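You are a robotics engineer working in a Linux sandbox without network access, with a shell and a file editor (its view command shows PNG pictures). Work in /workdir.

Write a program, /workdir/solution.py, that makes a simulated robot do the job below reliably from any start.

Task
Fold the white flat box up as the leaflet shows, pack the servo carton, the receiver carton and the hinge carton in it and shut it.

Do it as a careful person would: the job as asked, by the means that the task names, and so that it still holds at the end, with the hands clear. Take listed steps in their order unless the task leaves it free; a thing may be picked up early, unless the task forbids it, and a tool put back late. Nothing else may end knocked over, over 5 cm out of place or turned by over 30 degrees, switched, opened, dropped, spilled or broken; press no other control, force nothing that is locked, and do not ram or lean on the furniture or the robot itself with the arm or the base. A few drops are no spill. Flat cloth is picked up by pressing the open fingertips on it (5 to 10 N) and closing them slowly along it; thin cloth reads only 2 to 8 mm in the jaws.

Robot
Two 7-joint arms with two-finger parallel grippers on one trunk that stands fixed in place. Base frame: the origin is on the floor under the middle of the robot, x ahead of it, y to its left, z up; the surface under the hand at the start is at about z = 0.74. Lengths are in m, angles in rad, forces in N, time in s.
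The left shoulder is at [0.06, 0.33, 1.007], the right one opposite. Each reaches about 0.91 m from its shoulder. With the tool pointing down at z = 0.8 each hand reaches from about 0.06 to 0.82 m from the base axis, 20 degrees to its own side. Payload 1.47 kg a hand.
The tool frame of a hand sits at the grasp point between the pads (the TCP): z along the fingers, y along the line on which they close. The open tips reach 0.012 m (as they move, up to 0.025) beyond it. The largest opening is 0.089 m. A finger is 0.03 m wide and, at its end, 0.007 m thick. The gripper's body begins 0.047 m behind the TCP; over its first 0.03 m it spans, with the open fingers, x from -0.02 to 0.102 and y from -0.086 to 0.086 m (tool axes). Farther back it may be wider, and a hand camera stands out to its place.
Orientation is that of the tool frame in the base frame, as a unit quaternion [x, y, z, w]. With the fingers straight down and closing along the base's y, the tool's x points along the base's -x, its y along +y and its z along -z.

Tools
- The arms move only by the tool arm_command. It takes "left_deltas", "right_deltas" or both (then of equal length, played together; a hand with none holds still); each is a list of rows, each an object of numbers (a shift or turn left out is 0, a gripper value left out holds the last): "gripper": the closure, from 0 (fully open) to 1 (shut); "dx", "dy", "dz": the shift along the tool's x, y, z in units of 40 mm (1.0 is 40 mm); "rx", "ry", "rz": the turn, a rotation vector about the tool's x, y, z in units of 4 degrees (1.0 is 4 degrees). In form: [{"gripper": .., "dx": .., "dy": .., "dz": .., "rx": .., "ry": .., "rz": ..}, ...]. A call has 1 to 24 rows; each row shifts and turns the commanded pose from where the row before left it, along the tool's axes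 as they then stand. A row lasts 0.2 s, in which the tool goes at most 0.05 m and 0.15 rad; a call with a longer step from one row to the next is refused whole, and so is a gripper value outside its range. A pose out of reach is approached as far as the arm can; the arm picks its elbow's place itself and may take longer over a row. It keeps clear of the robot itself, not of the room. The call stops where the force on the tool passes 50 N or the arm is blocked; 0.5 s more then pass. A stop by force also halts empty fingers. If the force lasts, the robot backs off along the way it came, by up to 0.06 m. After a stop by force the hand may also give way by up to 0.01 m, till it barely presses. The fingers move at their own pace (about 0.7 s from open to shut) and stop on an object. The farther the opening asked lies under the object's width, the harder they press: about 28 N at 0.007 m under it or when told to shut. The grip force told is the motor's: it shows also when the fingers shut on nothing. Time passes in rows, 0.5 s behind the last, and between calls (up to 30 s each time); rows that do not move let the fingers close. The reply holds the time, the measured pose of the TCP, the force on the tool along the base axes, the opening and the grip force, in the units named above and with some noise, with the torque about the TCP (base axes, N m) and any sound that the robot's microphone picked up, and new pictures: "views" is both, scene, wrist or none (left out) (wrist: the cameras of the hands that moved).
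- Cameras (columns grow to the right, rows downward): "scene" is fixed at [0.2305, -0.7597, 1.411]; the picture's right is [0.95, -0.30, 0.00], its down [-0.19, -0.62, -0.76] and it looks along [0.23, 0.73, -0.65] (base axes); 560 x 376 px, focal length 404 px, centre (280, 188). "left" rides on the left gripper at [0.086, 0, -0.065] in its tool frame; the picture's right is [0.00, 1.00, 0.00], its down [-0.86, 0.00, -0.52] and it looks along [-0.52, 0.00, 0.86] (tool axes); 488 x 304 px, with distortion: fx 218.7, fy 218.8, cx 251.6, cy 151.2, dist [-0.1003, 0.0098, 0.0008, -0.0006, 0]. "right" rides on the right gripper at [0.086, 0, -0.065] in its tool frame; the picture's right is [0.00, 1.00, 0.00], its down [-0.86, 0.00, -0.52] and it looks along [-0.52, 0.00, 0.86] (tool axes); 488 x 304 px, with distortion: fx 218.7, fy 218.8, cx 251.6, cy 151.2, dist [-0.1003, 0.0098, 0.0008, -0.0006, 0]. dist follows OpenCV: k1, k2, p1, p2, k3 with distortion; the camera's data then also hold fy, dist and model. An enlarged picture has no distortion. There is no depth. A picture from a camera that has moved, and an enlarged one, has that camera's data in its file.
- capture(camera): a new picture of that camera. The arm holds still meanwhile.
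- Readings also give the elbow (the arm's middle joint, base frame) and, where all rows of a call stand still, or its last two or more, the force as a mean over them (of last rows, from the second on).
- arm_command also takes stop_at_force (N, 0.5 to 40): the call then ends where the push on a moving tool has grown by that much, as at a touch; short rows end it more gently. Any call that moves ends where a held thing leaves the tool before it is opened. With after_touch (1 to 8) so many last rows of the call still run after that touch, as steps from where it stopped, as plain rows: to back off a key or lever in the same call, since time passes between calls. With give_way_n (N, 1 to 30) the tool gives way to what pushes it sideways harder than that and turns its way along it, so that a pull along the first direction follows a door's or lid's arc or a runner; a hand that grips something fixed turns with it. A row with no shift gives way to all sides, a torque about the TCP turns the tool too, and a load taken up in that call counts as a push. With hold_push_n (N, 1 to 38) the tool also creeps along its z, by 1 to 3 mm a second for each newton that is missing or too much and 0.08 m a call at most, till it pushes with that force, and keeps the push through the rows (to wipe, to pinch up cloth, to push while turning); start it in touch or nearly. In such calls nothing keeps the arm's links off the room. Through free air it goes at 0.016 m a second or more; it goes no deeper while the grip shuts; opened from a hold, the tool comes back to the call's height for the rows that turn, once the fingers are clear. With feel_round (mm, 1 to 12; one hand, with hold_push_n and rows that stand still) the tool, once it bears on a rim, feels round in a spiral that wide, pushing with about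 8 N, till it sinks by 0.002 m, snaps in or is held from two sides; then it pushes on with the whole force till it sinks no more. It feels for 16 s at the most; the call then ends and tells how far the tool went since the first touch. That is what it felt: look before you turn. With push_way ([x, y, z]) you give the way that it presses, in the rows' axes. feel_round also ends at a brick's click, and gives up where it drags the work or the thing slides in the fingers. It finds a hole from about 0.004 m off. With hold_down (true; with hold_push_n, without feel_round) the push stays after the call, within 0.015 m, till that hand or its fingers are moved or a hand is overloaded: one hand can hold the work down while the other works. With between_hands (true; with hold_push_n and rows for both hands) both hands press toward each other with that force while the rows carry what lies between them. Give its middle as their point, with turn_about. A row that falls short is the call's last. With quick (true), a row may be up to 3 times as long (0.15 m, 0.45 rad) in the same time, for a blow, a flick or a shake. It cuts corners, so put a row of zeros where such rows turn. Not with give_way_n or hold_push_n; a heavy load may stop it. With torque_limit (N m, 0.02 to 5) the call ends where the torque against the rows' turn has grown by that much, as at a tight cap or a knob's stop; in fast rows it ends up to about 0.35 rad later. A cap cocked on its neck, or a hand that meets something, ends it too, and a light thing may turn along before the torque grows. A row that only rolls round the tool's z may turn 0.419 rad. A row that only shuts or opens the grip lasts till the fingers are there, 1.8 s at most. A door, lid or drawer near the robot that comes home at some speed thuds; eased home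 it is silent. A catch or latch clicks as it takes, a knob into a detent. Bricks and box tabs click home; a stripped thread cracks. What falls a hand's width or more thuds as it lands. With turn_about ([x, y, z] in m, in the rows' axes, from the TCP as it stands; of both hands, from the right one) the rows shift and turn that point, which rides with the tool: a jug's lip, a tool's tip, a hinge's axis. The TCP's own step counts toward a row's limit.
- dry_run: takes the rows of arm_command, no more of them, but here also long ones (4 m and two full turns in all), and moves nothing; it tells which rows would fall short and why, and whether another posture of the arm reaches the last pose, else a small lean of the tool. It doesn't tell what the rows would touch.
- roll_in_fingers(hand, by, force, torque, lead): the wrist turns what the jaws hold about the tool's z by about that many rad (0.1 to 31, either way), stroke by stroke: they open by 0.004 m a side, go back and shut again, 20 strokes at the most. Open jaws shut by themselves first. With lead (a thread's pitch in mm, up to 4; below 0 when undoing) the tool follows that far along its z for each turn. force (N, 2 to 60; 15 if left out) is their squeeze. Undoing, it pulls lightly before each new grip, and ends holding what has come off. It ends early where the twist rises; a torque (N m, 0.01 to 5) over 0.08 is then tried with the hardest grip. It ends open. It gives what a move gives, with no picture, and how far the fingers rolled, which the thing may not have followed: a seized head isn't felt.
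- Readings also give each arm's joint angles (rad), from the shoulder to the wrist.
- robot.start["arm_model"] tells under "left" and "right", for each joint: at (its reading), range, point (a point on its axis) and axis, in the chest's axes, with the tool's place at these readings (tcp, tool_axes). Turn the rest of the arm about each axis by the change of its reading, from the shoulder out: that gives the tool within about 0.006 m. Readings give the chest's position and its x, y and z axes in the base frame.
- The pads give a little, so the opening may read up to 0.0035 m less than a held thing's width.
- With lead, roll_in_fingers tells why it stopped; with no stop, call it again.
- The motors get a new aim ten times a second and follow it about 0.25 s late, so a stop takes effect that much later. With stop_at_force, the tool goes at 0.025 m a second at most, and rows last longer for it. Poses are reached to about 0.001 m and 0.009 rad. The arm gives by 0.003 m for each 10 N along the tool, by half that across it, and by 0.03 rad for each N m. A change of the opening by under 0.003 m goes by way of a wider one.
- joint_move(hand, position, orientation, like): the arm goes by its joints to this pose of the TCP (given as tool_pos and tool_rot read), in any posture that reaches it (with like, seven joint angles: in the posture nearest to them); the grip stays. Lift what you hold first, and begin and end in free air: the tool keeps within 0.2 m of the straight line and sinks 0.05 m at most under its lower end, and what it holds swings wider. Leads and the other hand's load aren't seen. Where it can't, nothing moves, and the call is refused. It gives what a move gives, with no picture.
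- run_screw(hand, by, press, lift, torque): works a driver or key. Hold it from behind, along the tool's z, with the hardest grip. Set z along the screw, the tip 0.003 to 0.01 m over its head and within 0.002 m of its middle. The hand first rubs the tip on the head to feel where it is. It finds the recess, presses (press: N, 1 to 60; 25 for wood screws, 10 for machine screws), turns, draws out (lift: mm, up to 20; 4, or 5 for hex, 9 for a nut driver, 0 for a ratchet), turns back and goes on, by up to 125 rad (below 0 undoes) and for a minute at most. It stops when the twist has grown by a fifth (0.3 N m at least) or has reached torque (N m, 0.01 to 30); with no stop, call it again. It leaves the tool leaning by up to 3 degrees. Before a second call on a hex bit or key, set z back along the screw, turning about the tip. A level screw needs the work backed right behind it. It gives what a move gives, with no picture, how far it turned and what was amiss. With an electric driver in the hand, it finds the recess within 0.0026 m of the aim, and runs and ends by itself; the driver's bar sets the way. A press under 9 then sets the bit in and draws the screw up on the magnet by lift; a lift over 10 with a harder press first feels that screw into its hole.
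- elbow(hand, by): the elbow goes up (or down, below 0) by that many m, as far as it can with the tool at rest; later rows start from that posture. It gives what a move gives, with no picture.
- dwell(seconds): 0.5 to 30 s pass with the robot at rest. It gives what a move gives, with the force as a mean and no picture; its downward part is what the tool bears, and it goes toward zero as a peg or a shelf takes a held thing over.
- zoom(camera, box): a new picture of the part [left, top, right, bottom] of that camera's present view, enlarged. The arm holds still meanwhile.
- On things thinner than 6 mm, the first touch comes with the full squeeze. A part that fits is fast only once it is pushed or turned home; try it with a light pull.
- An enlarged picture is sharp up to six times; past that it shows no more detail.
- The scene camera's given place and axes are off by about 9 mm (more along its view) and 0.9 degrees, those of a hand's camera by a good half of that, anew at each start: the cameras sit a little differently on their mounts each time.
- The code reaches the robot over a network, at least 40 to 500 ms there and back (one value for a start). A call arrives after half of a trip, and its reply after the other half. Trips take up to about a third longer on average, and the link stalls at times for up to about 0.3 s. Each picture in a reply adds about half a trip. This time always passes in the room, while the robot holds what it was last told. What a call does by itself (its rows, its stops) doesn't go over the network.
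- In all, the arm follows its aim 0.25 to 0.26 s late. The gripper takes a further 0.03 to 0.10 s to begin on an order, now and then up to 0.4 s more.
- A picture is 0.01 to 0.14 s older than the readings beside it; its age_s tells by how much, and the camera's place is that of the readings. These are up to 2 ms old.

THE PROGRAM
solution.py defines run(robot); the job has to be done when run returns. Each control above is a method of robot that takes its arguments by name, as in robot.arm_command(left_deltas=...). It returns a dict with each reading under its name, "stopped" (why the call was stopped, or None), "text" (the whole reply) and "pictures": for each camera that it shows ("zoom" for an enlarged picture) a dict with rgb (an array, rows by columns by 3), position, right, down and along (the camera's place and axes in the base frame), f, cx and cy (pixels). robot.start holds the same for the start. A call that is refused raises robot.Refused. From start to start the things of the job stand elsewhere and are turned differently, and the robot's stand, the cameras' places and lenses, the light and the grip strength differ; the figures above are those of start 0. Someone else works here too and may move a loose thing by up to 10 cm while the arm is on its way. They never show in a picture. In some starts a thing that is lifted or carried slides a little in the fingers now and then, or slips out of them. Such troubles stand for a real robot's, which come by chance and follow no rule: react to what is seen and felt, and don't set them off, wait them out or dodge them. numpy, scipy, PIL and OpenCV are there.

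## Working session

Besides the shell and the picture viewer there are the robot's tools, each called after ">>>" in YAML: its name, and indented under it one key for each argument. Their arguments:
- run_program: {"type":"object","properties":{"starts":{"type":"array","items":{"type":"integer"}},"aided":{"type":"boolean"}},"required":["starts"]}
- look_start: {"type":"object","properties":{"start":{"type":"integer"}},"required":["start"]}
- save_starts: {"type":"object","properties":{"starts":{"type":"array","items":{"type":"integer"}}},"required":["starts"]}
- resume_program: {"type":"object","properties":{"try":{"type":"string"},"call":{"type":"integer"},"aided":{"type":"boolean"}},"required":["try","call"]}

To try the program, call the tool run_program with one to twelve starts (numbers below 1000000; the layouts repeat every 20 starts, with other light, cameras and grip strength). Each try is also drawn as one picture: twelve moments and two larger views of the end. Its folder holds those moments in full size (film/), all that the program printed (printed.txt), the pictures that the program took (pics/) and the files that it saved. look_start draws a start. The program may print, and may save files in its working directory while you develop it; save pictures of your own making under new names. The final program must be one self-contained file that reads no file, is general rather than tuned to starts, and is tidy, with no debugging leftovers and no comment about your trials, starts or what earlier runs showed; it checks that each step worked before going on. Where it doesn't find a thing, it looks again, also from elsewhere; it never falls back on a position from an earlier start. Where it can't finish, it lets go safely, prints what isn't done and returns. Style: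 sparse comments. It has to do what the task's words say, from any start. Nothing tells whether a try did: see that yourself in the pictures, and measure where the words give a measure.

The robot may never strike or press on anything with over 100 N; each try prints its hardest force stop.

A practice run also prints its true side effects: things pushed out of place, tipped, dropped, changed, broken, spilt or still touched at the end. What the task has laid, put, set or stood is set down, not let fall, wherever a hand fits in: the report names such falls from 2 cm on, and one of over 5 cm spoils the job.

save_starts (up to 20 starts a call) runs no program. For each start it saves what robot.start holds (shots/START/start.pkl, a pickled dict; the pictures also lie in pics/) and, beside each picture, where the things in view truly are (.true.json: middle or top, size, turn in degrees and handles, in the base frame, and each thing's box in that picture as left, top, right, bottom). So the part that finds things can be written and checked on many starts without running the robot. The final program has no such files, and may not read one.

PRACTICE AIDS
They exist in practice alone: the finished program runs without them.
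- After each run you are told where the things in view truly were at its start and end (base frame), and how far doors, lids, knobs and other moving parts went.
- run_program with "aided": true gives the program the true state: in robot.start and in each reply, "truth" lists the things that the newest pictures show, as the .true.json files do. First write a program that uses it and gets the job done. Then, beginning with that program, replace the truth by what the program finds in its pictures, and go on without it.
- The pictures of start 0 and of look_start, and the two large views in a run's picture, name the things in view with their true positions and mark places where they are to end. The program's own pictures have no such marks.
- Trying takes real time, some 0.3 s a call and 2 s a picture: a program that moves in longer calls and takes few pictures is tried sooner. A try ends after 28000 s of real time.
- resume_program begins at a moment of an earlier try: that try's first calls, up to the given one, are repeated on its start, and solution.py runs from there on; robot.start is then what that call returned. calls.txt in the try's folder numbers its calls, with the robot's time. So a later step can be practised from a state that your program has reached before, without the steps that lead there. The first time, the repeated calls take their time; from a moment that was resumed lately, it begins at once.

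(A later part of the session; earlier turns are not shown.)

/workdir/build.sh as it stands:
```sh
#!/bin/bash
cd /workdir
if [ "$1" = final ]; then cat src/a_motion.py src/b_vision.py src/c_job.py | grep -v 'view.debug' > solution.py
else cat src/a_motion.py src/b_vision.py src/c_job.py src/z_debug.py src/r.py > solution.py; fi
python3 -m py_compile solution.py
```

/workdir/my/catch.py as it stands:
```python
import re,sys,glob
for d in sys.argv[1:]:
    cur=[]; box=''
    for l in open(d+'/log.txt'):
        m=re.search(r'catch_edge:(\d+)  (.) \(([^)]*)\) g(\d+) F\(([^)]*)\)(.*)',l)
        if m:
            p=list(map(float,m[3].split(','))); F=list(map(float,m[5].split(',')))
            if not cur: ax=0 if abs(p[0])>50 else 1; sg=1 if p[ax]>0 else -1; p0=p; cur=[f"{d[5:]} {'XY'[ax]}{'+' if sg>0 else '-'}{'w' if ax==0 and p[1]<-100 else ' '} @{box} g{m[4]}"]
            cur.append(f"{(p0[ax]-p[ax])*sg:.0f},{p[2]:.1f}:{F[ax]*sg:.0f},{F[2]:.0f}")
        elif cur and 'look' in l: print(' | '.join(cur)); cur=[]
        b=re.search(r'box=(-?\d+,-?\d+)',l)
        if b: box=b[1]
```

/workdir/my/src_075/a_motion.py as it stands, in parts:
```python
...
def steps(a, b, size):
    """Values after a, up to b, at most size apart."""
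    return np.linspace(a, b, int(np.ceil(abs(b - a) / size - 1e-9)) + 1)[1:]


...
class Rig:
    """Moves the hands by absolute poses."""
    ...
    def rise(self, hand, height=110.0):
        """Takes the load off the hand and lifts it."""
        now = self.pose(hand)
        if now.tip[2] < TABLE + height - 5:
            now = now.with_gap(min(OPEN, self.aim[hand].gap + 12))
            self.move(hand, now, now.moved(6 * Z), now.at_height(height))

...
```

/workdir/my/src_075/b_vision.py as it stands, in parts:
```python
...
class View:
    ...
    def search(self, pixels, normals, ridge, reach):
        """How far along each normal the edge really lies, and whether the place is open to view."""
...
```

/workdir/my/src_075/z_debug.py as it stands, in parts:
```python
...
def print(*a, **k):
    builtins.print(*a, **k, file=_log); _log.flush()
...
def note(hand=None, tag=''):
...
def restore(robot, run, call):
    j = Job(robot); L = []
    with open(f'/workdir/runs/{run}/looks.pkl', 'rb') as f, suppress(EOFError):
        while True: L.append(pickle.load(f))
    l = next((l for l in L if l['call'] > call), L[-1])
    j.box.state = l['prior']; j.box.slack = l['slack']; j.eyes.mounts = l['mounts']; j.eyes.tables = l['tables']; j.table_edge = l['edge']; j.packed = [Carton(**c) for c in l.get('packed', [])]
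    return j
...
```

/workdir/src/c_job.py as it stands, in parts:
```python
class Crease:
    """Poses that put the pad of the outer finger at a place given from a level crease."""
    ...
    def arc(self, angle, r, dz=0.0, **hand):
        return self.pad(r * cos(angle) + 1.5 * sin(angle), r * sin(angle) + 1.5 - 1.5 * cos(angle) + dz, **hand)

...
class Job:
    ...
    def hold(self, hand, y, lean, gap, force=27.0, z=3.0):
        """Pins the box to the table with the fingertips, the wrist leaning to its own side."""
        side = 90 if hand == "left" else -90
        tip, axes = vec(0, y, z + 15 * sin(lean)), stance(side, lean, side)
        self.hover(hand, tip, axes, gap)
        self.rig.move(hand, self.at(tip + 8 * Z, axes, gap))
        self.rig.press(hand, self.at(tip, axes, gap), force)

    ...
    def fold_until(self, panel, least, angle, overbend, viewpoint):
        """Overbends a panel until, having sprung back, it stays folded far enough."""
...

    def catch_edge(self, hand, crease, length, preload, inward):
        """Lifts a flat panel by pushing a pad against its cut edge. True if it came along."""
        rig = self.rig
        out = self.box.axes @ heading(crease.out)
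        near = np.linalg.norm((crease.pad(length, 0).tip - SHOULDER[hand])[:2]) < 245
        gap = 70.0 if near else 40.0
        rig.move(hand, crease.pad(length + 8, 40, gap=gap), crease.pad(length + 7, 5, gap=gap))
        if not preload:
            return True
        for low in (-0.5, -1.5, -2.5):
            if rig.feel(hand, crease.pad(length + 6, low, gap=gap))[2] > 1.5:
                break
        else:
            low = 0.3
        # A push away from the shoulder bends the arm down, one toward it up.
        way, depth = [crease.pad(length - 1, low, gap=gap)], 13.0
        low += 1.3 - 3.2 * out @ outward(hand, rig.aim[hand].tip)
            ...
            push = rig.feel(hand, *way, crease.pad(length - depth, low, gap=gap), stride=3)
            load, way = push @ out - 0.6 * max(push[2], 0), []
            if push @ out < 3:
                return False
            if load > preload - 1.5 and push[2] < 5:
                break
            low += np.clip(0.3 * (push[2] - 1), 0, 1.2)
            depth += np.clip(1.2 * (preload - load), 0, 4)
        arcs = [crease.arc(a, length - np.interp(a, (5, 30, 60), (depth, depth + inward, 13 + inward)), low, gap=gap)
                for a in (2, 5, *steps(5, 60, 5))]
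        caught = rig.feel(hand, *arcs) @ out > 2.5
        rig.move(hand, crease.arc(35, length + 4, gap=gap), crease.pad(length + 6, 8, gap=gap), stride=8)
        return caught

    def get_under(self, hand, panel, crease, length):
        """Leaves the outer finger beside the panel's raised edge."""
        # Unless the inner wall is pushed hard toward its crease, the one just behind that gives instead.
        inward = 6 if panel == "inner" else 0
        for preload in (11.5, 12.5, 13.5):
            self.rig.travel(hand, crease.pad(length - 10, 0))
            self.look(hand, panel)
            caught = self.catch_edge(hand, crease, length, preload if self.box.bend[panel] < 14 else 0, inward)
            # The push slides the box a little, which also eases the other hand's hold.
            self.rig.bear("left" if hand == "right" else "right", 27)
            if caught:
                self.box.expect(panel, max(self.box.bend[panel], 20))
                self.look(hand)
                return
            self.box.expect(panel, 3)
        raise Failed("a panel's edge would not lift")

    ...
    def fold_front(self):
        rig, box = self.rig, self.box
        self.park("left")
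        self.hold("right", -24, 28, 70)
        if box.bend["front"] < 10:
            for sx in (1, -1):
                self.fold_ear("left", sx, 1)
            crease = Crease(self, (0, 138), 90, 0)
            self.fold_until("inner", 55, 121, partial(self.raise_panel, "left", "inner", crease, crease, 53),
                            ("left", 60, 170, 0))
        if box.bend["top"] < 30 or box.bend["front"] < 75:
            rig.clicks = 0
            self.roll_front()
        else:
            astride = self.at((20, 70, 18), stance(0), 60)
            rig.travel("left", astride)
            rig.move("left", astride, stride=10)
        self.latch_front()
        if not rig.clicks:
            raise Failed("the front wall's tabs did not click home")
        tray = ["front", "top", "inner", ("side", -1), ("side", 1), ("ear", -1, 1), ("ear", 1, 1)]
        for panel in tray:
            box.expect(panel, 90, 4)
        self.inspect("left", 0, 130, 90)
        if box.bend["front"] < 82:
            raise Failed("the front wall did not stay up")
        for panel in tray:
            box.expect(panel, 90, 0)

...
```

>>> run_program:
  starts: [2916,26,23,27,1603,0]
  aided: true

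```text
start 2916: the program ran to its end; ended at 920 s after 431 calls; force stops 0; side effects: none; picture: runs/079_start2916/film.png
truly, at the start (base frame, m): white flat box middle [0.477, -0.026, 0.741], turned 175.0 degrees; servo carton middle [0.322, 0.179, 0.75], turned 142.0 degrees; white flat box inside top [0.477, -0.028, 0.743], turned 175.0 degrees; receiver carton middle [0.459, 0.244, 0.749], turned 15.0 degrees; hinge carton middle [0.577, 0.226, 0.749], turned 74.0 degrees; white flat box back wall middle [0.467, -0.134, 0.741], turned to -0.0 degrees (shut 90.0, open 0.0); white flat box right back ear middle [0.345, -0.122, 0.741], turned to 0.0 degrees (shut 90.0, open 0.0); white flat box right side middle [0.354, -0.015, 0.741], turned to 0.0 degrees (shut 90.0, open 0.0); aileron servo middle [0.377, 0.355, 0.756], turned -82.0 degrees; white flat box lid middle [0.458, -0.236, 0.741], turned to 0.0 degrees (shut 90.0, open 0.0); white flat box left back ear middle [0.59, -0.144, 0.741], turned to 0.0 degrees (shut 90.0, open 0.0); wing rib middle [0.533, 0.332, 0.761], turned -90.0 degrees; wing rib middle [0.538, 0.304, 0.761], turned -90.0 degrees; white flat box left side middle [0.6, -0.037, 0.741], turned to 0.0 degrees (shut 90.0, open 0.0); wing rib middle [0.541, 0.36, 0.761], turned -90.0 degrees; wing rib middle [0.535, 0.388, 0.761], turned -90.0 degrees
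truly, at the end (base frame, m): white flat box middle [0.441, 0.005, 0.741], turned -180.0 degrees; servo carton middle [0.441, 0.029, 0.753], turned -180.0 degrees; white flat box inside top [0.441, 0.003, 0.743], turned -180.0 degrees; receiver carton middle [0.394, -0.02, 0.752], turned 0.0 degrees; hinge carton middle [0.489, -0.02, 0.752], turned 0.0 degrees; wing rib middle [0.538, 0.304, 0.761], turned -90.0 degrees; wing rib middle [0.533, 0.332, 0.761], turned -90.0 degrees; aileron servo middle [0.377, 0.355, 0.756], turned -82.0 degrees; white flat box wall top middle [0.441, 0.083, 0.795], turned to 89.4 degrees (shut 90.0, open 0.0); wing rib middle [0.541, 0.36, 0.761], turned -90.0 degrees; white flat box back wall middle [0.441, -0.078, 0.768], turned to 87.7 degrees (shut 90.0, open 0.0); white flat box front wall middle [0.441, 0.087, 0.768], turned to 89.5 degrees (shut 90.0, open 0.0); wing rib middle [0.535, 0.388, 0.761], turned -90.0 degrees; white flat box inner wall middle [0.441, 0.08, 0.768], turned to 89.8 degrees (shut 90.0, open 0.0); white flat box lid flap middle [0.441, 0.075, 0.771], turned to 87.0 degrees (shut 90.0, open 0.0); white flat box right back ear middle [0.374, -0.074, 0.768], turned to 89.5 degrees (shut 90.0, open 0.0)
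truly, parts that move: white flat box back wall turns from 90 (shut) to 0 (open) degrees: -0 at the start, -1.1 to 90.5 on the way, 87.7 at the end; white flat box right back ear turns from 90 (shut) to 0 (open) degrees: 0 at the start, -63.8 to 153.8 on the way, 89.5 at the end; white flat box right side turns from 90 (shut) to 0 (open) degrees: 0 at the start, 0 to 156.5 on the way, 89.4 at the end; white flat box lid turns from 90 (shut) to 0 (open) degrees: 0 at the start, -0.5 to 92.7 on the way, 92.7 at the end; white flat box left back ear turns from 90 (shut) to 0 (open) degrees: 0 at the start, -72.2 to 150.3 on the way, 89.5 at the end; white flat box left side turns from 90 (shut) to 0 (open) degrees: 0 at the start, 0 to 159.1 on the way, 89.5 at the end; white flat box right lid wing turns from 90 (shut) to 0 (open) degrees: 0 at the start, 0 to 163.6 on the way, 95.6 at the end; white flat box front wall turns from 90 (shut) to 0 (open) degrees: -0 at the start, -0.2 to 90.6 on the way, 89.5 at the end
TROUBLE 358 the hinge carton has slipped from the fingers
{'bw': '88', 'fw': '90', 'lbe': '90', 'llw': '97', 'ls': '90', 'l': '93', 'rbe': '90', 'rfe': '90', 'rlw': '96', 'rs': '89', 'wt': '89', 'box': '441,5,0', 'tilt': '0', 'iw': '90', 'lf': '87', 'lfe': '90'} calls 431 The box is folded, packed and shut.

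start 26: the program ran to its end; ended at 797 s after 414 calls; force stops 0; side effects: none; picture: runs/079_start26/film.png
truly, at the start (base frame, m): white flat box middle [0.538, -0.071, 0.741], turned 169.0 degrees; servo carton middle [0.477, 0.229, 0.75], turned 74.0 degrees; white flat box inside top [0.538, -0.073, 0.743], turned 169.0 degrees; receiver carton middle [0.644, 0.171, 0.749], turned 171.0 degrees; hinge carton middle [0.42, 0.142, 0.749], turned 152.0 degrees; white flat box right back ear middle [0.397, -0.153, 0.741], turned to 0.0 degrees (shut 90.0, open 0.0); wing rib middle [0.587, 0.304, 0.761], turned -90.0 degrees; white flat box back wall middle [0.518, -0.177, 0.741], turned to -0.0 degrees (shut 90.0, open 0.0); aileron servo middle [0.427, 0.355, 0.756], turned -82.0 degrees; wing rib middle [0.583, 0.332, 0.761], turned -90.0 degrees; white flat box right lid wing middle [0.387, -0.26, 0.741], turned to 0.0 degrees (shut 90.0, open 0.0); white flat box right side middle [0.417, -0.048, 0.741], turned to 0.0 degrees (shut 90.0, open 0.0); wing rib middle [0.591, 0.36, 0.761], turned -90.0 degrees; white flat box lid middle [0.498, -0.278, 0.741], turned to 0.0 degrees (shut 90.0, open 0.0); wing rib middle [0.585, 0.388, 0.761], turned -90.0 degrees; wing rib middle [0.59, 0.416, 0.761], turned -90.0 degrees
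truly, at the end (base frame, m): white flat box middle [0.489, -0.029, 0.741], turned -179.0 degrees; servo carton middle [0.49, -0.005, 0.753], turned 1.0 degrees; white flat box inside top [0.489, -0.031, 0.743], turned -179.0 degrees; receiver carton middle [0.442, -0.056, 0.752], turned -180.0 degrees; hinge carton middle [0.538, -0.054, 0.752], turned -179.0 degrees; wing rib middle [0.587, 0.304, 0.761], turned -90.0 degrees; white flat box wall top middle [0.488, 0.05, 0.795], turned to 86.7 degrees (shut 90.0, open 0.0); wing rib middle [0.583, 0.332, 0.761], turned -90.0 degrees; white flat box back wall middle [0.491, -0.112, 0.768], turned to 87.6 degrees (shut 90.0, open 0.0); aileron servo middle [0.427, 0.355, 0.756], turned -82.0 degrees; white flat box front wall middle [0.488, 0.053, 0.768], turned to 89.5 degrees (shut 90.0, open 0.0); white flat box inner wall middle [0.488, 0.046, 0.769], turned to 92.5 degrees (shut 90.0, open 0.0); white flat box lid flap middle [0.488, 0.041, 0.773], turned to 87.5 degrees (shut 90.0, open 0.0); wing rib middle [0.591, 0.36, 0.761], turned -90.0 degrees; white flat box left back ear middle [0.558, -0.106, 0.768], turned to 89.5 degrees (shut 90.0, open 0.0); white flat box right back ear middle [0.423, -0.108, 0.768], turned to 89.5 degrees (shut 90.0, open 0.0)
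truly, parts that move: white flat box right back ear turns from 90 (shut) to 0 (open) degrees: 0 at the start, -56.6 to 151.5 on the way, 89.5 at the end; white flat box back wall turns from 90 (shut) to 0 (open) degrees: -0 at the start, -1.3 to 90.5 on the way, 87.6 at the end; white flat box right lid wing turns from 90 (shut) to 0 (open) degrees: 0 at the start, 0 to 163.7 on the way, 95.1 at the end; white flat box right side turns from 90 (shut) to 0 (open) degrees: 0 at the start, 0 to 154.3 on the way, 89.3 at the end; white flat box lid turns from 90 (shut) to 0 (open) degrees: 0 at the start, -0.4 to 92.2 on the way, 92.2 at the end; white flat box left back ear turns from 90 (shut) to 0 (open) degrees: 0 at the start, -71.4 to 153.4 on the way, 89.5 at the end; white flat box lid flap turns from 90 (shut) to 0 (open) degrees: 0 at the start, 0 to 114.9 on the way, 87.5 at the end; white flat box right front ear turns from 90 (shut) to 0 (open) degrees: -0 at the start, -56.7 to 151.1 on the way, 89.6 at the end
{'bw': '88', 'fw': '90', 'lbe': '90', 'llw': '96', 'ls': '89', 'l': '92', 'lf': '88', 'rbe': '90', 'rfe': '90', 'rlw': '95', 'rs': '89', 'box': '489,-29,1', 'tilt': '0', 'iw': '92', 'wt': '87', 'lfe': '90'} calls 414 The box is folded, packed and shut.

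start 23: the program ran to its end; ended at 762 s after 405 calls; force stops 0; side effects: none; picture: runs/079_start23/film.png
truly, at the start (base frame, m): white flat box middle [0.496, -0.05, 0.741], turned 178.0 degrees; servo carton middle [0.454, 0.197, 0.75], turned -156.0 degrees; white flat box inside top [0.496, -0.051, 0.743], turned 178.0 degrees; receiver carton middle [0.362, 0.263, 0.749], turned -24.0 degrees; hinge carton middle [0.672, 0.241, 0.749], turned -6.0 degrees; aileron servo middle [0.427, 0.355, 0.756], turned -82.0 degrees; wing rib middle [0.588, 0.304, 0.761], turned -90.0 degrees; wing rib middle [0.583, 0.332, 0.761], turned -90.0 degrees; wing rib middle [0.591, 0.36, 0.761], turned -90.0 degrees; wing rib middle [0.585, 0.388, 0.761], turned -90.0 degrees; white flat box back wall middle [0.492, -0.158, 0.741], turned to -0.0 degrees (shut 90.0, open 0.0); wing rib middle [0.59, 0.416, 0.761], turned -90.0 degrees; root brace middle [0.447, 0.465, 0.752], turned -90.0 degrees; white flat box inner wall middle [0.502, 0.118, 0.741], turned to -0.0 degrees (shut 90.0, open 0.0); servo mount middle [0.391, 0.465, 0.755], turned -90.0 degrees; white flat box right back ear middle [0.37, -0.153, 0.741], turned to 0.0 degrees (shut 90.0, open 0.0)
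truly, at the end (base frame, m): white flat box middle [0.491, 0.025, 0.741], turned -180.0 degrees; servo carton middle [0.492, 0.048, 0.753], turned -180.0 degrees; white flat box inside top [0.491, 0.023, 0.743], turned -180.0 degrees; receiver carton middle [0.445, -0.001, 0.752], turned -1.0 degrees; hinge carton middle [0.54, 0.001, 0.752], turned 0.0 degrees; wing rib middle [0.588, 0.304, 0.761], turned -90.0 degrees; wing rib middle [0.583, 0.332, 0.761], turned -90.0 degrees; aileron servo middle [0.427, 0.355, 0.756], turned -82.0 degrees; wing rib middle [0.591, 0.36, 0.761], turned -90.0 degrees; white flat box wall top middle [0.491, 0.104, 0.795], turned to 86.5 degrees (shut 90.0, open 0.0); wing rib middle [0.585, 0.388, 0.761], turned -90.0 degrees; white flat box back wall middle [0.491, -0.058, 0.768], turned to 87.6 degrees (shut 90.0, open 0.0); white flat box front wall middle [0.491, 0.107, 0.768], turned to 89.5 degrees (shut 90.0, open 0.0); white flat box inner wall middle [0.491, 0.1, 0.769], turned to 92.7 degrees (shut 90.0, open 0.0); white flat box lid flap middle [0.491, 0.095, 0.772], turned to 87.3 degrees (shut 90.0, open 0.0); wing rib middle [0.59, 0.416, 0.761], turned -90.0 degrees
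truly, parts that move: white flat box back wall turns from 90 (shut) to 0 (open) degrees: -0 at the start, -1.2 to 90.5 on the way, 87.6 at the end; white flat box inner wall turns from 90 (shut) to 0 (open) degrees: -0 at the start, -0 to 127.8 on the way, 92.7 at the end; white flat box right back ear turns from 90 (shut) to 0 (open) degrees: 0 at the start, -59.9 to 152.5 on the way, 89.5 at the end; white flat box right side turns from 90 (shut) to 0 (open) degrees: 0 at the start, 0 to 155.3 on the way, 89.3 at the end; white flat box lid turns from 90 (shut) to 0 (open) degrees: 0 at the start, -0.4 to 92.4 on the way, 92.4 at the end; white flat box right lid wing turns from 90 (shut) to 0 (open) degrees: 0 at the start, 0 to 162 on the way, 94.1 at the end; white flat box left back ear turns from 90 (shut) to 0 (open) degrees: 0 at the start, -72 to 150 on the way, 89.5 at the end; white flat box right front ear turns from 90 (shut) to 0 (open) degrees: -0 at the start, -60 to 153.1 on the way, 89.6 at the end
{'bw': '88', 'fw': '90', 'lbe': '90', 'llw': '96', 'ls': '89', 'l': '92', 'rbe': '90', 'rfe': '90', 'rlw': '94', 'rs': '89', 'wt': '86', 'box': '491,25,0', 'tilt': '0', 'iw': '93', 'lf': '87', 'lfe': '90'} calls 405 The box is folded, packed and shut.

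start 27: the program ran to its end; ended at 813 s after 407 calls; force stops 0; side effects: none; picture: runs/079_start27/film.png
truly, at the start (base frame, m): white flat box middle [0.484, -0.166, 0.741], turned 160.0 degrees; servo carton middle [0.342, 0.062, 0.75], turned -33.0 degrees; white flat box inside top [0.483, -0.168, 0.743], turned 160.0 degrees; receiver carton middle [0.549, 0.117, 0.749], turned 171.0 degrees; hinge carton middle [0.647, 0.102, 0.749], turned 87.0 degrees; white flat box right side middle [0.368, -0.123, 0.741], turned to 0.0 degrees (shut 90.0, open 0.0); white flat box back wall middle [0.446, -0.268, 0.741], turned to -0.0 degrees (shut 90.0, open 0.0); white flat box right back ear middle [0.331, -0.224, 0.741], turned to 0.0 degrees (shut 90.0, open 0.0); wing rib middle [0.538, 0.204, 0.761], turned -90.0 degrees; white flat box front wall middle [0.521, -0.065, 0.741], turned to -0.0 degrees (shut 90.0, open 0.0); wing rib middle [0.533, 0.232, 0.761], turned -90.0 degrees; white flat box right front ear middle [0.406, -0.022, 0.741], turned to -0.0 degrees (shut 90.0, open 0.0); aileron servo middle [0.377, 0.255, 0.756], turned -82.0 degrees; white flat box wall top middle [0.532, -0.037, 0.741], turned to -0.0 degrees (shut 90.0, open 0.0); white flat box left side middle [0.599, -0.209, 0.741], turned to 0.0 degrees (shut 90.0, open 0.0); wing rib middle [0.541, 0.26, 0.761], turned -90.0 degrees
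truly, at the end (base frame, m): white flat box middle [0.442, -0.116, 0.741], turned -180.0 degrees; servo carton middle [0.445, -0.092, 0.753], turned 0.0 degrees; white flat box inside top [0.442, -0.118, 0.743], turned -180.0 degrees; receiver carton middle [0.393, -0.142, 0.752], turned -180.0 degrees; hinge carton middle [0.489, -0.142, 0.752], turned -180.0 degrees; wing rib middle [0.538, 0.204, 0.761], turned -90.0 degrees; white flat box wall top middle [0.441, -0.038, 0.795], turned to 86.9 degrees (shut 90.0, open 0.0); wing rib middle [0.533, 0.232, 0.761], turned -90.0 degrees; aileron servo middle [0.377, 0.255, 0.756], turned -82.0 degrees; white flat box back wall middle [0.442, -0.199, 0.768], turned to 87.7 degrees (shut 90.0, open 0.0); wing rib middle [0.541, 0.26, 0.761], turned -90.0 degrees; white flat box front wall middle [0.441, -0.035, 0.768], turned to 89.5 degrees (shut 90.0, open 0.0); white flat box inner wall middle [0.442, -0.042, 0.769], turned to 92.3 degrees (shut 90.0, open 0.0); white flat box lid flap middle [0.442, -0.046, 0.772], turned to 87.1 degrees (shut 90.0, open 0.0); white flat box left back ear middle [0.51, -0.194, 0.768], turned to 89.5 degrees (shut 90.0, open 0.0); white flat box right back ear middle [0.375, -0.195, 0.768], turned to 89.5 degrees (shut 90.0, open 0.0)
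truly, parts that move: white flat box right side turns from 90 (shut) to 0 (open) degrees: 0 at the start, 0 to 157.3 on the way, 89.3 at the end; white flat box back wall turns from 90 (shut) to 0 (open) degrees: -0 at the start, -1.5 to 90.5 on the way, 87.7 at the end; white flat box right back ear turns from 90 (shut) to 0 (open) degrees: 0 at the start, -66.5 to 152.9 on the way, 89.5 at the end; white flat box front wall turns from 90 (shut) to 0 (open) degrees: -0 at the start, -0.1 to 90.6 on the way, 89.5 at the end; white flat box right front ear turns from 90 (shut) to 0 (open) degrees: -0 at the start, -66.5 to 150.5 on the way, 89.6 at the end; white flat box wall top turns from 90 (shut) to 0 (open) degrees: -0 at the start, -0.5 to 90.5 on the way, 86.9 at the end; white flat box left side turns from 90 (shut) to 0 (open) degrees: 0 at the start, 0 to 158.8 on the way, 89.3 at the end; white flat box left back ear turns from 90 (shut) to 0 (open) degrees: 0 at the start, -71.3 to 154.2 on the way, 89.5 at the end
{'bw': '88', 'fw': '90', 'lbe': '90', 'ls': '89', 'l': '93', 'rbe': '90', 'rfe': '90', 'rlw': '96', 'rs': '89', 'wt': '87', 'box': '442,-116,0', 'tilt': '0', 'iw': '92', 'lfe': '90', 'llw': '96', 'lf': '87'} calls 407 The box is folded, packed and shut.

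start 1603: the program ran to its end; ended at 910 s after 408 calls; force stops 0; side effects: none; picture: runs/079_start1603/film.png
truly, at the start (base frame, m): white flat box middle [0.496, -0.049, 0.741], turned 178.0 degrees; servo carton middle [0.454, 0.197, 0.75], turned -156.0 degrees; white flat box inside top [0.496, -0.051, 0.743], turned 178.0 degrees; receiver carton middle [0.362, 0.263, 0.749], turned -24.0 degrees; hinge carton middle [0.672, 0.241, 0.749], turned -6.0 degrees; white flat box right side middle [0.373, -0.045, 0.741], turned to 0.0 degrees (shut 90.0, open 0.0); white flat box back wall middle [0.493, -0.158, 0.741], turned to -0.0 degrees (shut 90.0, open 0.0); white flat box right back ear middle [0.37, -0.153, 0.741], turned to 0.0 degrees (shut 90.0, open 0.0); white flat box front wall middle [0.5, 0.059, 0.741], turned to -0.0 degrees (shut 90.0, open 0.0); aileron servo middle [0.427, 0.355, 0.756], turned -82.0 degrees; white flat box right front ear middle [0.377, 0.062, 0.741], turned to -0.0 degrees (shut 90.0, open 0.0); white flat box left side middle [0.619, -0.054, 0.741], turned to 0.0 degrees (shut 90.0, open 0.0); white flat box wall top middle [0.501, 0.089, 0.741], turned to -0.0 degrees (shut 90.0, open 0.0); white flat box left back ear middle [0.616, -0.161, 0.741], turned to 0.0 degrees (shut 90.0, open 0.0); white flat box inner wall middle [0.502, 0.118, 0.741], turned to -0.0 degrees (shut 90.0, open 0.0); white flat box lid middle [0.489, -0.261, 0.741], turned to 0.0 degrees (shut 90.0, open 0.0)
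truly, at the end (base frame, m): white flat box middle [0.488, 0.028, 0.741], turned -180.0 degrees; servo carton middle [0.49, 0.052, 0.753], turned -180.0 degrees; white flat box inside top [0.488, 0.026, 0.743], turned -180.0 degrees; receiver carton middle [0.441, 0.003, 0.752], turned 0.0 degrees; hinge carton middle [0.537, 0.003, 0.752], turned 0.0 degrees; wing rib middle [0.587, 0.304, 0.761], turned -90.0 degrees; wing rib middle [0.583, 0.332, 0.761], turned -90.0 degrees; aileron servo middle [0.427, 0.355, 0.756], turned -82.0 degrees; wing rib middle [0.591, 0.36, 0.761], turned -90.0 degrees; white flat box wall top middle [0.488, 0.106, 0.795], turned to 89.0 degrees (shut 90.0, open 0.0); wing rib middle [0.585, 0.388, 0.761], turned -90.0 degrees; white flat box back wall middle [0.489, -0.055, 0.768], turned to 87.7 degrees (shut 90.0, open 0.0); white flat box front wall middle [0.488, 0.11, 0.768], turned to 89.5 degrees (shut 90.0, open 0.0); white flat box inner wall middle [0.488, 0.102, 0.769], turned to 90.3 degrees (shut 90.0, open 0.0); white flat box lid flap middle [0.488, 0.098, 0.772], turned to 87.2 degrees (shut 90.0, open 0.0); wing rib middle [0.59, 0.416, 0.761], turned -90.0 degrees
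truly, parts that move: white flat box right side turns from 90 (shut) to 0 (open) degrees: 0 at the start, 0 to 156.5 on the way, 89.4 at the end; white flat box back wall turns from 90 (shut) to 0 (open) degrees: -0 at the start, -1.4 to 90.5 on the way, 87.7 at the end; white flat box right back ear turns from 90 (shut) to 0 (open) degrees: 0 at the start, -63.8 to 153.6 on the way, 89.5 at the end; white flat box front wall turns from 90 (shut) to 0 (open) degrees: -0 at the start, -0.2 to 90.5 on the way, 89.5 at the end; white flat box right front ear turns from 90 (shut) to 0 (open) degrees: -0 at the start, -63.8 to 153 on the way, 89.6 at the end; white flat box left side turns from 90 (shut) to 0 (open) degrees: 0 at the start, 0 to 159.1 on the way, 89.5 at the end; white flat box wall top turns from 90 (shut) to 0 (open) degrees: -0 at the start, -0.4 to 92.8 on the way, 89 at the end; white flat box left back ear turns from 90 (shut) to 0 (open) degrees: 0 at the start, -72.2 to 150.4 on the way, 89.5 at the end
{'bw': '88', 'fw': '90', 'iw': '90', 'lbe': '90', 'lfe': '90', 'ls': '90', 'l': '92', 'rbe': '90', 'rfe': '90', 'rs': '89', 'wt': '89', 'box': '488,28,0', 'tilt': '0', 'lf': '87', 'rlw': '95', 'llw': '96'} calls 408 The box is folded, packed and shut.

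start 0: the program ran to its end; ended at 924 s after 437 calls; force stops 1, the hardest at 50 N; side effects: none; picture: runs/079_start0/film.png
truly, at the start (base frame, m): white flat box middle [0.497, -0.105, 0.741], turned 152.0 degrees; servo carton middle [0.453, 0.152, 0.75], turned 19.0 degrees; white flat box inside top [0.497, -0.106, 0.743], turned 152.0 degrees; receiver carton middle [0.371, 0.115, 0.749], turned 157.0 degrees; hinge carton middle [0.682, 0.14, 0.749], turned -145.0 degrees; white flat box back wall middle [0.447, -0.2, 0.741], turned to -0.0 degrees (shut 90.0, open 0.0); white flat box right back ear middle [0.338, -0.142, 0.741], turned to 0.0 degrees (shut 90.0, open 0.0); white flat box right side middle [0.389, -0.047, 0.741], turned to 0.0 degrees (shut 90.0, open 0.0); white flat box lid middle [0.398, -0.291, 0.741], turned to 0.0 degrees (shut 90.0, open 0.0); white flat box left back ear middle [0.556, -0.257, 0.741], turned to 0.0 degrees (shut 90.0, open 0.0); white flat box right lid wing middle [0.297, -0.241, 0.741], turned to 0.0 degrees (shut 90.0, open 0.0); aileron servo middle [0.427, 0.255, 0.756], turned -82.0 degrees; white flat box left side middle [0.606, -0.162, 0.741], turned to 0.0 degrees (shut 90.0, open 0.0); white flat box front wall middle [0.548, -0.009, 0.741], turned to -0.0 degrees (shut 90.0, open 0.0); white flat box left lid wing middle [0.496, -0.347, 0.741], turned to 0.0 degrees (shut 90.0, open 0.0); white flat box right front ear middle [0.439, 0.048, 0.741], turned to -0.0 degrees (shut 90.0, open 0.0)
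truly, at the end (base frame, m): white flat box middle [0.49, -0.057, 0.741], turned -179.0 degrees; servo carton middle [0.492, -0.033, 0.753], turned 1.0 degrees; receiver carton middle [0.445, -0.082, 0.752], turned -179.0 degrees; hinge carton middle [0.539, -0.082, 0.752], turned -179.0 degrees; wing rib middle [0.588, 0.204, 0.761], turned -90.0 degrees; aileron servo middle [0.427, 0.255, 0.756], turned -82.0 degrees; wing rib middle [0.583, 0.232, 0.761], turned -90.0 degrees; wing rib middle [0.591, 0.26, 0.761], turned -90.0 degrees; white flat box wall top middle [0.49, 0.021, 0.795], turned to 89.0 degrees (shut 90.0, open 0.0); wing rib middle [0.585, 0.288, 0.761], turned -90.0 degrees; white flat box back wall middle [0.491, -0.14, 0.768], turned to 87.6 degrees (shut 90.0, open 0.0); wing rib middle [0.59, 0.316, 0.761], turned -90.0 degrees; white flat box front wall middle [0.49, 0.025, 0.768], turned to 89.5 degrees (shut 90.0, open 0.0); white flat box inner wall middle [0.49, 0.018, 0.769], turned to 90.2 degrees (shut 90.0, open 0.0); white flat box lid flap middle [0.49, 0.013, 0.772], turned to 87.2 degrees (shut 90.0, open 0.0); white flat box left back ear middle [0.559, -0.135, 0.768], turned to 89.5 degrees (shut 90.0, open 0.0)
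truly, parts that move: white flat box back wall turns from 90 (shut) to 0 (open) degrees: -0 at the start, -1.3 to 90.5 on the way, 87.6 at the end; white flat box right back ear turns from 90 (shut) to 0 (open) degrees: 0 at the start, -67.3 to 151.5 on the way, 89.5 at the end; white flat box right side turns from 90 (shut) to 0 (open) degrees: 0 at the start, 0 to 157.6 on the way, 89.4 at the end; white flat box lid turns from 90 (shut) to 0 (open) degrees: 0 at the start, -0.4 to 92.5 on the way, 92.5 at the end; white flat box left back ear turns from 90 (shut) to 0 (open) degrees: 0 at the start, -71.5 to 151.8 on the way, 89.5 at the end; white flat box right lid wing turns from 90 (shut) to 0 (open) degrees: 0 at the start, 0 to 163.4 on the way, 95.5 at the end; white flat box left side turns from 90 (shut) to 0 (open) degrees: 0 at the start, 0 to 158.9 on the way, 89.4 at the end; white flat box front wall turns from 90 (shut) to 0 (open) degrees: -0 at the start, -0.1 to 90.6 on the way, 89.5 at the end
TROUBLE 49 an arm was stopped: stopped in row 10 (left hand): the force on the tool passed its limit at 50 N (the readings are from after the stop); the commande
{'bw': '88', 'fw': '90', 'lbe': '90', 'llw': '96', 'ls': '89', 'l': '92', 'rbe': '90', 'rfe': '90', 'rlw': '96', 'rs': '89', 'box': '490,-57,1', 'tilt': '0', 'lf': '87', 'iw': '90', 'lfe': '90', 'wt': '89'} calls 437 The box is folded, packed and shut.
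```

```bash
cd /workdir && for d in runs/079_*; do echo "== $d"; awk '/STAGE DONE/{n++} n==2' $d/log.txt | grep -E "catch_edge|raise_panel:17|click|Failed|limit|nudge" | grep -v -E "SMALLGAP|catch_edge:10" | cut -c1-130; done; python3 my/catch.py runs/079_* | grep -E "X-" | cut -c1-150
```

```text
== runs/079_start0
[165] catch_edge:18  l (1.6,166.8,3.5) g42 F(0.2,12.0,0.2) lfe=87 box=495,-144,1
[166] catch_edge:28  l (3.2,147.9,38.3) g44 F(-3.7,18.5,11.5) iw=29 wt=13 box=496,-148,1
[170] raise_panel:17  l (0.3,96.8,38.4) g41 F(0.0,3.7,1.2) fw=7 iw=114 wt=12
   NOTE 208 ['heard: click, click', 'stopped in row 3 (left hand): the held thing left the tool; the commanded pose is now the mea
== runs/079_start1603
[139] catch_edge:18  l (0.6,167.1,4.1) g43 F(-0.3,13.3,0.3) box=491,-62,0
[140] catch_edge:28  l (2.0,147.8,40.4) g43 F(-4.3,18.5,12.7) iw=33 wt=12 box=492,-66,0
[144] raise_panel:17  l (0.1,97.6,39.8) g41 F(0.2,3.9,0.6) fw=7 iw=112 wt=12
   NOTE 179 ['heard: click, click']
== runs/079_start23
[139] catch_edge:18  l (0.8,166.9,3.7) g43 F(0.2,11.8,1.0) box=489,-63,0
[140] catch_edge:28  l (1.9,148.9,37.0) g45 F(-3.6,18.2,10.7) iw=26 wt=14 box=490,-68,0
[144] raise_panel:17  l (0.2,97.6,39.0) g41 F(-0.1,4.4,0.8) fw=10 iw=112 wt=13
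   NOTE 177 ['heard: click, click']
== runs/079_start26
[139] catch_edge:18  l (1.0,167.2,3.8) g43 F(0.0,10.9,0.6) box=492,-118,0
[140] catch_edge:28  l (2.6,148.1,39.0) g45 F(-1.8,17.3,11.0) iw=30 wt=13 box=493,-122,0
[145] raise_panel:17  l (1.0,95.7,40.6) g41 F(0.8,3.4,1.3) fw=7 iw=112 wt=12 box=493,-123,0
   NOTE 180 ['heard: click, click']
== runs/079_start27
[139] catch_edge:18  l (0.6,167.8,3.4) g43 F(0.1,13.3,0.9) box=443,-197,1
[140] catch_edge:28  l (2.8,148.0,40.1) g44 F(-4.1,17.6,12.0) iw=33 wt=12 box=444,-200,0
[145] raise_panel:17  l (0.8,96.5,38.9) g41 F(-0.2,4.3,1.0) fw=10 iw=114 wt=12 box=444,-201,0
   NOTE 178 ['heard: click, click']
== runs/079_start2916
[137] catch_edge:18  l (1.0,166.7,3.8) g43 F(1.1,14.3,0.1) box=437,-77,0
[138] catch_edge:28  l (1.6,147.6,39.1) g45 F(-4.0,21.6,15.1) iw=33 wt=10 box=438,-81,0
[142] raise_panel:17  l (0.1,97.3,39.1) g41 F(0.2,4.1,1.0) fw=10 iw=112 wt=12
   NOTE 173 ['heard: click, click']
079_start0 X-  @487,-140 g40 | -0,3.7:1,3
079_start0 X-  @492,-140 g40 | -0,3.3:2,6 | 13,3.7:11,2 | 32,42.4:12,8
079_start0 X-w @487,-56 g40 | -0,3.5:0,2 | 11,3.3:12,4 | 12,3.3:11,1 | 26,33.5:12,5
079_start1603 X-  @488,-60 g40 | -0,3.5:1,3 | 12,3.9:10,0 | 13,3.6:11,0 | 32,42.2:11,6
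079_start1603 X-w @486,29 g40 | -0,3.4:3,7 | 12,3.3:12,3 | 27,34.1:14,8
079_start23 X-  @487,-59 g40 | -0,3.5:-0,3 | 12,4.0:10,-0 | 31,42.5:12,7
079_start23 X-w @488,25 g40 | -0,3.1:1,6 | 12,3.4:12,3 | 28,35.3:12,7
079_start26 X-  @488,-114 g39 | -0,3.6:-0,2 | 12,3.2:12,3 | 14,3.2:12,2 | 32,41.2:12,7
079_start26 X-w @485,-29 g40 | -0,3.5:-0,1 | 0,3.4:2,9 | 12,3.3:12,8 | 15,3.3:14,7 | 15,3.7:13,0 | 28,34.3:8,2
079_start27 X-  @440,-194 g41 | -0,3.5:3,8 | 13,3.3:13,3 | 32,42.2:14,9
079_start27 X-w @439,-112 g40 | -0,3.4:0,3 | 11,3.3:12,0 | 26,35.6:15,10
079_start2916 X-  @435,-75 g41 | -0,3.7:2,4 | 13,3.4:12,4 | 33,43.1:13,9
079_start2916 X-w @436,7 g40 | -0,3.5:1,4 | 12,3.3:13,4 | 27,34.2:14,7
```

```bash
cd /workdir; rm -rf my/src_079; cp -r src my/src_079; python3 - <<'EOF'
p='src/c_job.py'; s=open(p).read()
def sub(a,b):
    global s
    assert s.count(a)==1,(a,s.count(a)); s=s.replace(a,b)
sub('''        # Unless the inner wall is pushed hard toward its crease, the one just behind that gives instead.
        inward = 6 if panel == "inner" else 0
''','')
sub('self.catch_edge(hand, crease, length, preload if self.box.bend[panel] < 14 else 0, inward)','self.catch_edge(hand, panel, crease, length, preload)')
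sub('def catch_edge(self, hand, crease, length, preload, inward):','def catch_edge(self, hand, panel, crease, length, preload):')
sub('''        if not preload:
''','''        if self.box.bend[panel] >= 14:
''')
sub('''        arcs = [crease.arc(a, length - np.interp(a, (5, 30, 60), (depth, depth + inward, 13 + inward)), low, gap=gap)
                for a in (2, 5, *steps(5, 60, 5))]
''','''        # Unless the inner wall is pushed hard toward its crease, the one just behind that gives instead.
        inward, end = (6, 75) if panel == "inner" else (0, 60)
        arcs = [crease.arc(a, length - np.interp(a, (5, 30, end), (depth, depth + inward, 13)), low, gap=gap)
                for a in (2, 5, *steps(5, end, 5))]
''')
sub('''            crease = Crease(self, (0, 138), 90, 0)
            self.fold_until("inner", 55, 121, partial(self.raise_panel, "left", "inner", crease, crease, 53),''','''            crease = Crease(self, (0, 141.4), 90, 0)
            self.fold_until("inner", 55, 124, partial(self.raise_panel, "left", "inner", crease, crease, 50),''')
open(p,'w').write(s)
EOF
grep -n -E "get_under:[0-9]+ jump l" runs/079_start23/log.txt | head -2
cat > src/r.py <<'EOF'
def run(robot):
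    j = restore(robot, '079_start23', 134); rig = j.rig
    rig.rise('right'); j.hold("right", -24, 28, 70)
    _move = Rig.move
    def mv(self, hand, *poses, stride=25.0, still=0):
        if len(poses) > 4:
            for k in range(0, len(poses), 2):
                _move(self, hand, *poses[k:k + 2], stride=stride, still=3); note(hand)
        else: _move(self, hand, *poses, stride=stride, still=still)
    Rig.move = mv
    crease = Crease(j, (0, 141.4), 90, 0)
    j.fold_until("inner", 55, 124, partial(j.raise_panel, "left", "inner", crease, crease, 50), ("left", 60, 170, 0))
EOF
./build.sh
```

```text
99:[134] get_under:5 jump l 
```

>>> resume_program:
  try: "079_start23"
  call: 133
  aided: true

```text
start 23: the program ran to its end; ended at 323 s after 43 calls; force stops 0; side effects: parcel is still touched; picture: runs/080_start23/film.png
truly, at the start (base frame, m): white flat box middle [0.496, -0.05, 0.741], turned 178.0 degrees; servo carton middle [0.454, 0.197, 0.75], turned -156.0 degrees; white flat box inside top [0.496, -0.051, 0.743], turned 178.0 degrees; receiver carton middle [0.362, 0.263, 0.749], turned -24.0 degrees; hinge carton middle [0.672, 0.241, 0.749], turned -6.0 degrees; aileron servo middle [0.427, 0.355, 0.756], turned -82.0 degrees; wing rib middle [0.588, 0.304, 0.761], turned -90.0 degrees; wing rib middle [0.583, 0.332, 0.761], turned -90.0 degrees; wing rib middle [0.591, 0.36, 0.761], turned -90.0 degrees; wing rib middle [0.585, 0.388, 0.761], turned -90.0 degrees; white flat box back wall middle [0.492, -0.158, 0.741], turned to -0.0 degrees (shut 90.0, open 0.0); wing rib middle [0.59, 0.416, 0.761], turned -90.0 degrees; root brace middle [0.447, 0.465, 0.752], turned -90.0 degrees; white flat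 box inner wall middle [0.502, 0.118, 0.741], turned to -0.0 degrees (shut 90.0, open 0.0); servo mount middle [0.391, 0.465, 0.755], turned -90.0 degrees; white flat box right back ear middle [0.37, -0.153, 0.741], turned to 0.0 degrees (shut 90.0, open 0.0)
truly, at the end (base frame, m): white flat box middle [0.489, -0.067, 0.741], turned 180.0 degrees; servo carton middle [0.454, 0.197, 0.75], turned -156.0 degrees; white flat box inside top [0.489, -0.068, 0.743], turned 180.0 degrees; white flat box back wall middle [0.489, -0.175, 0.741], turned to 0.2 degrees (shut 90.0, open 0.0); white flat box right back ear middle [0.42, -0.146, 0.77], turned to 87.7 degrees (shut 90.0, open 0.0); white flat box left back ear middle [0.557, -0.147, 0.769], turned to 86.1 degrees (shut 90.0, open 0.0); white flat box right side middle [0.391, -0.066, 0.768], turned to 85.2 degrees (shut 90.0, open 0.0); white flat box left side middle [0.587, -0.067, 0.768], turned to 88.6 degrees (shut 90.0, open 0.0); white flat box inner wall middle [0.49, 0.083, 0.767], turned to 68.0 degrees (shut 90.0, open 0.0); white flat box right front ear middle [0.42, 0.013, 0.77], turned to 88.0 degrees (shut 90.0, open 0.0); white flat box left front ear middle [0.558, 0.013, 0.769], turned to 86.6 degrees (shut 90.0, open 0.0); white flat box front wall middle [0.49, 0.042, 0.742], turned to 1.1 degrees (shut 90.0, open 0.0); white flat box wall top middle [0.49, 0.071, 0.743], turned to 1.4 degrees (shut 90.0, open 0.0); white flat box lid middle [0.489, -0.278, 0.742], turned to -0.1 degrees (shut 90.0, open 0.0); white flat box right lid wing middle [0.377, -0.281, 0.742], turned to 0.0 degrees (shut 90.0, open 0.0); white flat box left lid wing middle [0.602, -0.281, 0.742], turned to 0.1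 degrees (shut 90.0, open 0.0)
truly, parts that move: white flat box back wall turns from 90 (shut) to 0 (open) degrees: -0 at the start, -0 to 0.2 on the way, 0.2 at the end; white flat box inner wall turns from 90 (shut) to 0 (open) degrees: -0 at the start, -0 to 119.9 on the way, 68 at the end; white flat box right back ear turns from 90 (shut) to 0 (open) degrees: 0 at the start, -59.9 to 152.5 on the way, 87.7 at the end; white flat box right side turns from 90 (shut) to 0 (open) degrees: 0 at the start, 0 to 155.3 on the way, 85.2 at the end; white flat box lid turns from 90 (shut) to 0 (open) degrees: 0 at the start, -0.1 to 0 on the way, -0.1 at the end; white flat box right lid wing turns from 90 (shut) to 0 (open) degrees: 0 at the start, 0 to 0 on the way, 0 at the end; white flat box left back ear turns from 90 (shut) to 0 (open) degrees: 0 at the start, -72 to 150 on the way, 86.1 at the end; white flat box right front ear turns from 90 (shut) to 0 (open) degrees: -0 at the start, -60 to 153.1 on the way, 88 at the end
```

```bash
cd /workdir && d=$(ls -d runs/* | tail -1); cut -c1-150 $d/log.txt
```

```text
[1] hover:2 SMALLGAP 85.5->88.6 lbe=86 lfe=87 ls=89 rbe=88 rfe=88 rs=85 box=488,-61,0
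[4] hover:2 jump r 
[5] look:1 look 0 
   FIT hold q0.97 [487.  -61.7  -0.1] err [-1.  -0.7 -0.1] ls~89(-0) rs~85(+0) lbe~85(-1) rfe~87(-1) rbe~88(-0)
[7] hold:6  r (1.0,-24.4,9.8) g70 F(-0.1,0.8,8.7) 
[8] hold:6  r (0.1,-24.2,9.4) g73 F(-1.4,0.6,25.0) 
[9] get_under:3 jump l 
[10] look:1 look 1 
   FIT get_under q0.90 [486.8 -60.5  -0.2] err [-1.2  0.5 -0.2] ls~88(-1) rs~85(-0) lfe~88(+1) rfe~89(+1)
[12] catch_edge:10  l (-0.3,177.4,3.8) g41 F(-1.8,0.6,3.2) 
[13] catch_edge:18  l (0.5,167.1,4.1) g43 F(0.1,12.2,0.2) box=488,-64,0
[14] catch_edge:30  l (0.5,166.6,6.8) g43 F(-0.8,12.0,0.5) iw=1 wt=1
[15] catch_edge:30  l (1.0,164.9,13.1) g43 F(-0.2,14.4,1.3) iw=5 wt=5 box=489,-65,0
[16] catch_edge:30  l (1.8,162.3,18.1) g43 F(-0.6,15.8,2.8) iw=8 wt=8 box=489,-67,0
[17] catch_edge:30  l (1.8,159.9,23.1) g43 F(0.1,16.5,4.0) iw=11 wt=11
[18] catch_edge:30  l (1.6,156.4,29.7) g43 F(-0.2,16.1,5.0) iw=15 wt=14
[19] catch_edge:30  l (1.6,152.7,35.9) g43 F(-1.8,15.2,6.9) iw=23 wt=15
[20] catch_edge:30  l (1.8,146.8,42.0) g43 F(-3.1,14.2,9.9) iw=35 wt=13
[21] catch_edge:30  l (1.7,139.8,47.1) g42 F(-4.4,12.9,12.8) iw=49 wt=9
[21] catch_edge:30  l (1.7,139.8,47.1) g42 F(-4.4,12.9,12.8) 
[23] look:1 look 2 iw=21 wt=0
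   FIT get_under q0.97 [489.2 -67.    0.1] err [ 0.2 -0.   0.1] iw~21(+0) rs~85(-0) rfe~89(+1)
[24] raise_panel:9  l (0.6,165.3,8.7) g42 F(-1.4,10.7,3.6) iw=24
[25] raise_panel:9  l (0.6,160.9,18.3) g41 F(-0.8,7.3,3.3) iw=32 wt=4
[26] raise_panel:9  l (0.5,154.7,26.5) g41 F(0.0,5.0,2.3) iw=39 wt=8
[27] raise_panel:9  l (0.7,147.6,33.9) g41 F(0.2,5.0,2.1) fw=1 iw=46 wt=10
[28] raise_panel:9  l (0.5,139.0,39.3) g40 F(0.2,4.0,1.8) fw=3 iw=53 wt=12
[29] raise_panel:9  l (0.6,134.8,40.8) g40 F(-0.2,3.7,1.8) fw=4 iw=57
[30] raise_panel:17  l (0.4,125.6,44.3) g41 F(0.7,4.6,1.8) fw=6 iw=65
[31] raise_panel:17  l (0.2,114.7,43.7) g40 F(0.1,3.9,1.5) iw=84
[32] raise_panel:17  l (0.4,105.0,39.8) g40 F(0.2,3.2,1.3) fw=5 iw=102
[33] raise_panel:17  l (0.3,101.0,36.8) g40 F(-0.1,3.3,1.4) iw=111
[33] raise_panel:17  l (0.3,101.0,36.8) g40 F(-0.1,3.3,1.4) 
[34] raise_panel:23  l (0.3,98.1,34.1) g40 F(0.2,3.7,1.3) fw=4 iw=119
[36] raise_panel:26  l (-0.0,108.0,41.7) g40 F(0.8,1.6,0.3) iw=103 wt=6
[37] raise_panel:26  l (-0.3,122.0,43.9) g40 F(0.3,0.7,-0.1) iw=84 wt=4
[38] raise_panel:26  l (-0.6,136.6,41.4) g40 F(0.2,0.2,-0.2) fw=1 iw=70 wt=2
[39] raise_panel:26  l (0.0,148.2,33.2) g40 F(-0.1,0.1,-0.1) iw=68 wt=1
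[42] hover:2 jump l 
[43] look:1 look 3 
   FIT inspect q0.96 [489.4 -67.9  -0.1] err [ 0.4 -0.9 -0.1] iw~70(+2) ls~89(+0) rs~83(-2) lfe~87(-0) rfe~88(-0)
```

```bash
cd /workdir && python3 - <<'EOF'
p='src/c_job.py'; s=open(p).read()
def sub(a,b):
    global s
    assert s.count(a)==1,(a,s.count(a)); s=s.replace(a,b)
sub('np.interp(a, (5, 30, end), ','np.interp(a, (5, end - 30, end), ')
open(p,'w').write(s)
import re,glob,collections
rows=[]
for d in sorted(glob.glob('runs/07[234]_*')):
    F=None; t=None
    for l in open(d+'/log.txt'):
        m=re.search(r'hold:\d+  l \(([^)]*)\) g(\d+) F\(([^)]*)\)',l)
        if m: F=list(map(float,m[3].split(','))); g=int(m[2])
        if l.startswith('TRIAL'):
            w=l.split(); rows.append((d[5:],w[1],w[2],F,g,w[3:]))
h=collections.defaultdict(collections.Counter)
for r in rows: h[int(r[3][2])][r[2]]+=1
for k in sorted(h): print(k,dict(h[k]))
for r in rows:
    if r[2]=='STOP': print(r)
EOF
grep -E "hold:6" runs/079_start0/log.txt | head -3 | cut -c1-100
```

```text
15 {'ok': 3}
16 {'ok': 6}
17 {'ok': 4}
18 {'ok': 8, 'lost': 1}
19 {'ok': 11}
20 {'ok': 13}
21 {'ok': 14}
22 {'ok': 7}
23 {'ok': 5}
24 {'ok': 41, 'rode': 2}
25 {'ok': 53, 'rode': 2, 'STOP': 2}
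26 {'ok': 73, 'STOP': 5, 'rode': 2}
27 {'ok': 66, 'STOP': 8}
28 {'ok': 22, 'STOP': 3}
29 {'ok': 6, 'STOP': 3}
('072_start1418', '0', 'STOP', [-2.8, 0.2, 27.4], 53, ['t19', 'p16/11'])
('072_start16', '0', 'STOP', [-1.9, -0.4, 29.0], 52, ['t7'])
('072_start16', '1', 'STOP', [-2.7, 0.5, 29.2], 52, ['t10'])
('072_start1603', '0', 'STOP', [-2.9, 0.5, 27.7], 53, ['t2', 'p10/0'])
('072_start1603', '1', 'STOP', [-2.7, 0.7, 27.1], 53, ['t2', 'p10/1'])
('072_start2108', '0', 'STOP', [-0.4, -0.7, 27.4], 53, ['t19'])
('072_start2108', '1', 'STOP', [-2.3, -1.0, 26.5], 52, ['t11', 'p11/2', 'p13/5'])
('072_start2108', '0', 'STOP', [-1.7, -0.5, 26.6], 52, ['t8'])
('072_start2108', '1', 'STOP', [-2.4, 0.0, 28.1], 51, ['t2'])
('073_start1418', '0', 'STOP', [-1.5, -0.4, 25.6], 53, ['t3', 'p14/6'])
('073_start1418', '0', 'STOP', [-2.7, 0.4, 27.7], 53, ['t11', 'p13/3'])
('073_start1418', '0', 'STOP', [-1.8, 0.2, 26.9], 52, ['t12', 'p13/5'])
('073_start16', '1', 'STOP', [-2.8, 0.6, 26.8], 36, ['t5', 'p11/4'])
('073_start16', '0', 'STOP', [-2.6, -0.2, 27.5], 52, ['t3', 'p9/-0'])
('073_start16', '1', 'STOP', [-2.8, -0.2, 29.2], 35, ['t5'])
('073_start2108', '1', 'STOP', [-1.7, 0.1, 27.3], 36, ['t7'])
('073_start2108', '1', 'STOP', [-2.3, -0.0, 28.7], 35, ['t5', 'p16/11'])
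('073_start2108', '0', 'STOP', [-2.0, -0.9, 25.1], 52, ['t5', 'p12/3'])
('073_start2108', '0', 'STOP', [-1.8, 0.3, 28.4], 52, ['t8'])
('073_start2108', '0', 'STOP', [-2.5, 0.0, 27.4], 52, ['t11', 'p12/4'])
('073_start2108', '1', 'STOP', [-1.8, -0.1, 26.7], 35, ['t14'])
[41] hold:6  l (-0.1,45.2,8.7) g50 F(-1.3,0.5,7.8) 
[42] hold:6  l (-0.6,45.1,8.2) g52 F(-2.2,1.5,19.6) 
[43] hold:6  l (-1.2,45.2,8.0) g52 F(-1.9,-0.3,26.4) 
```

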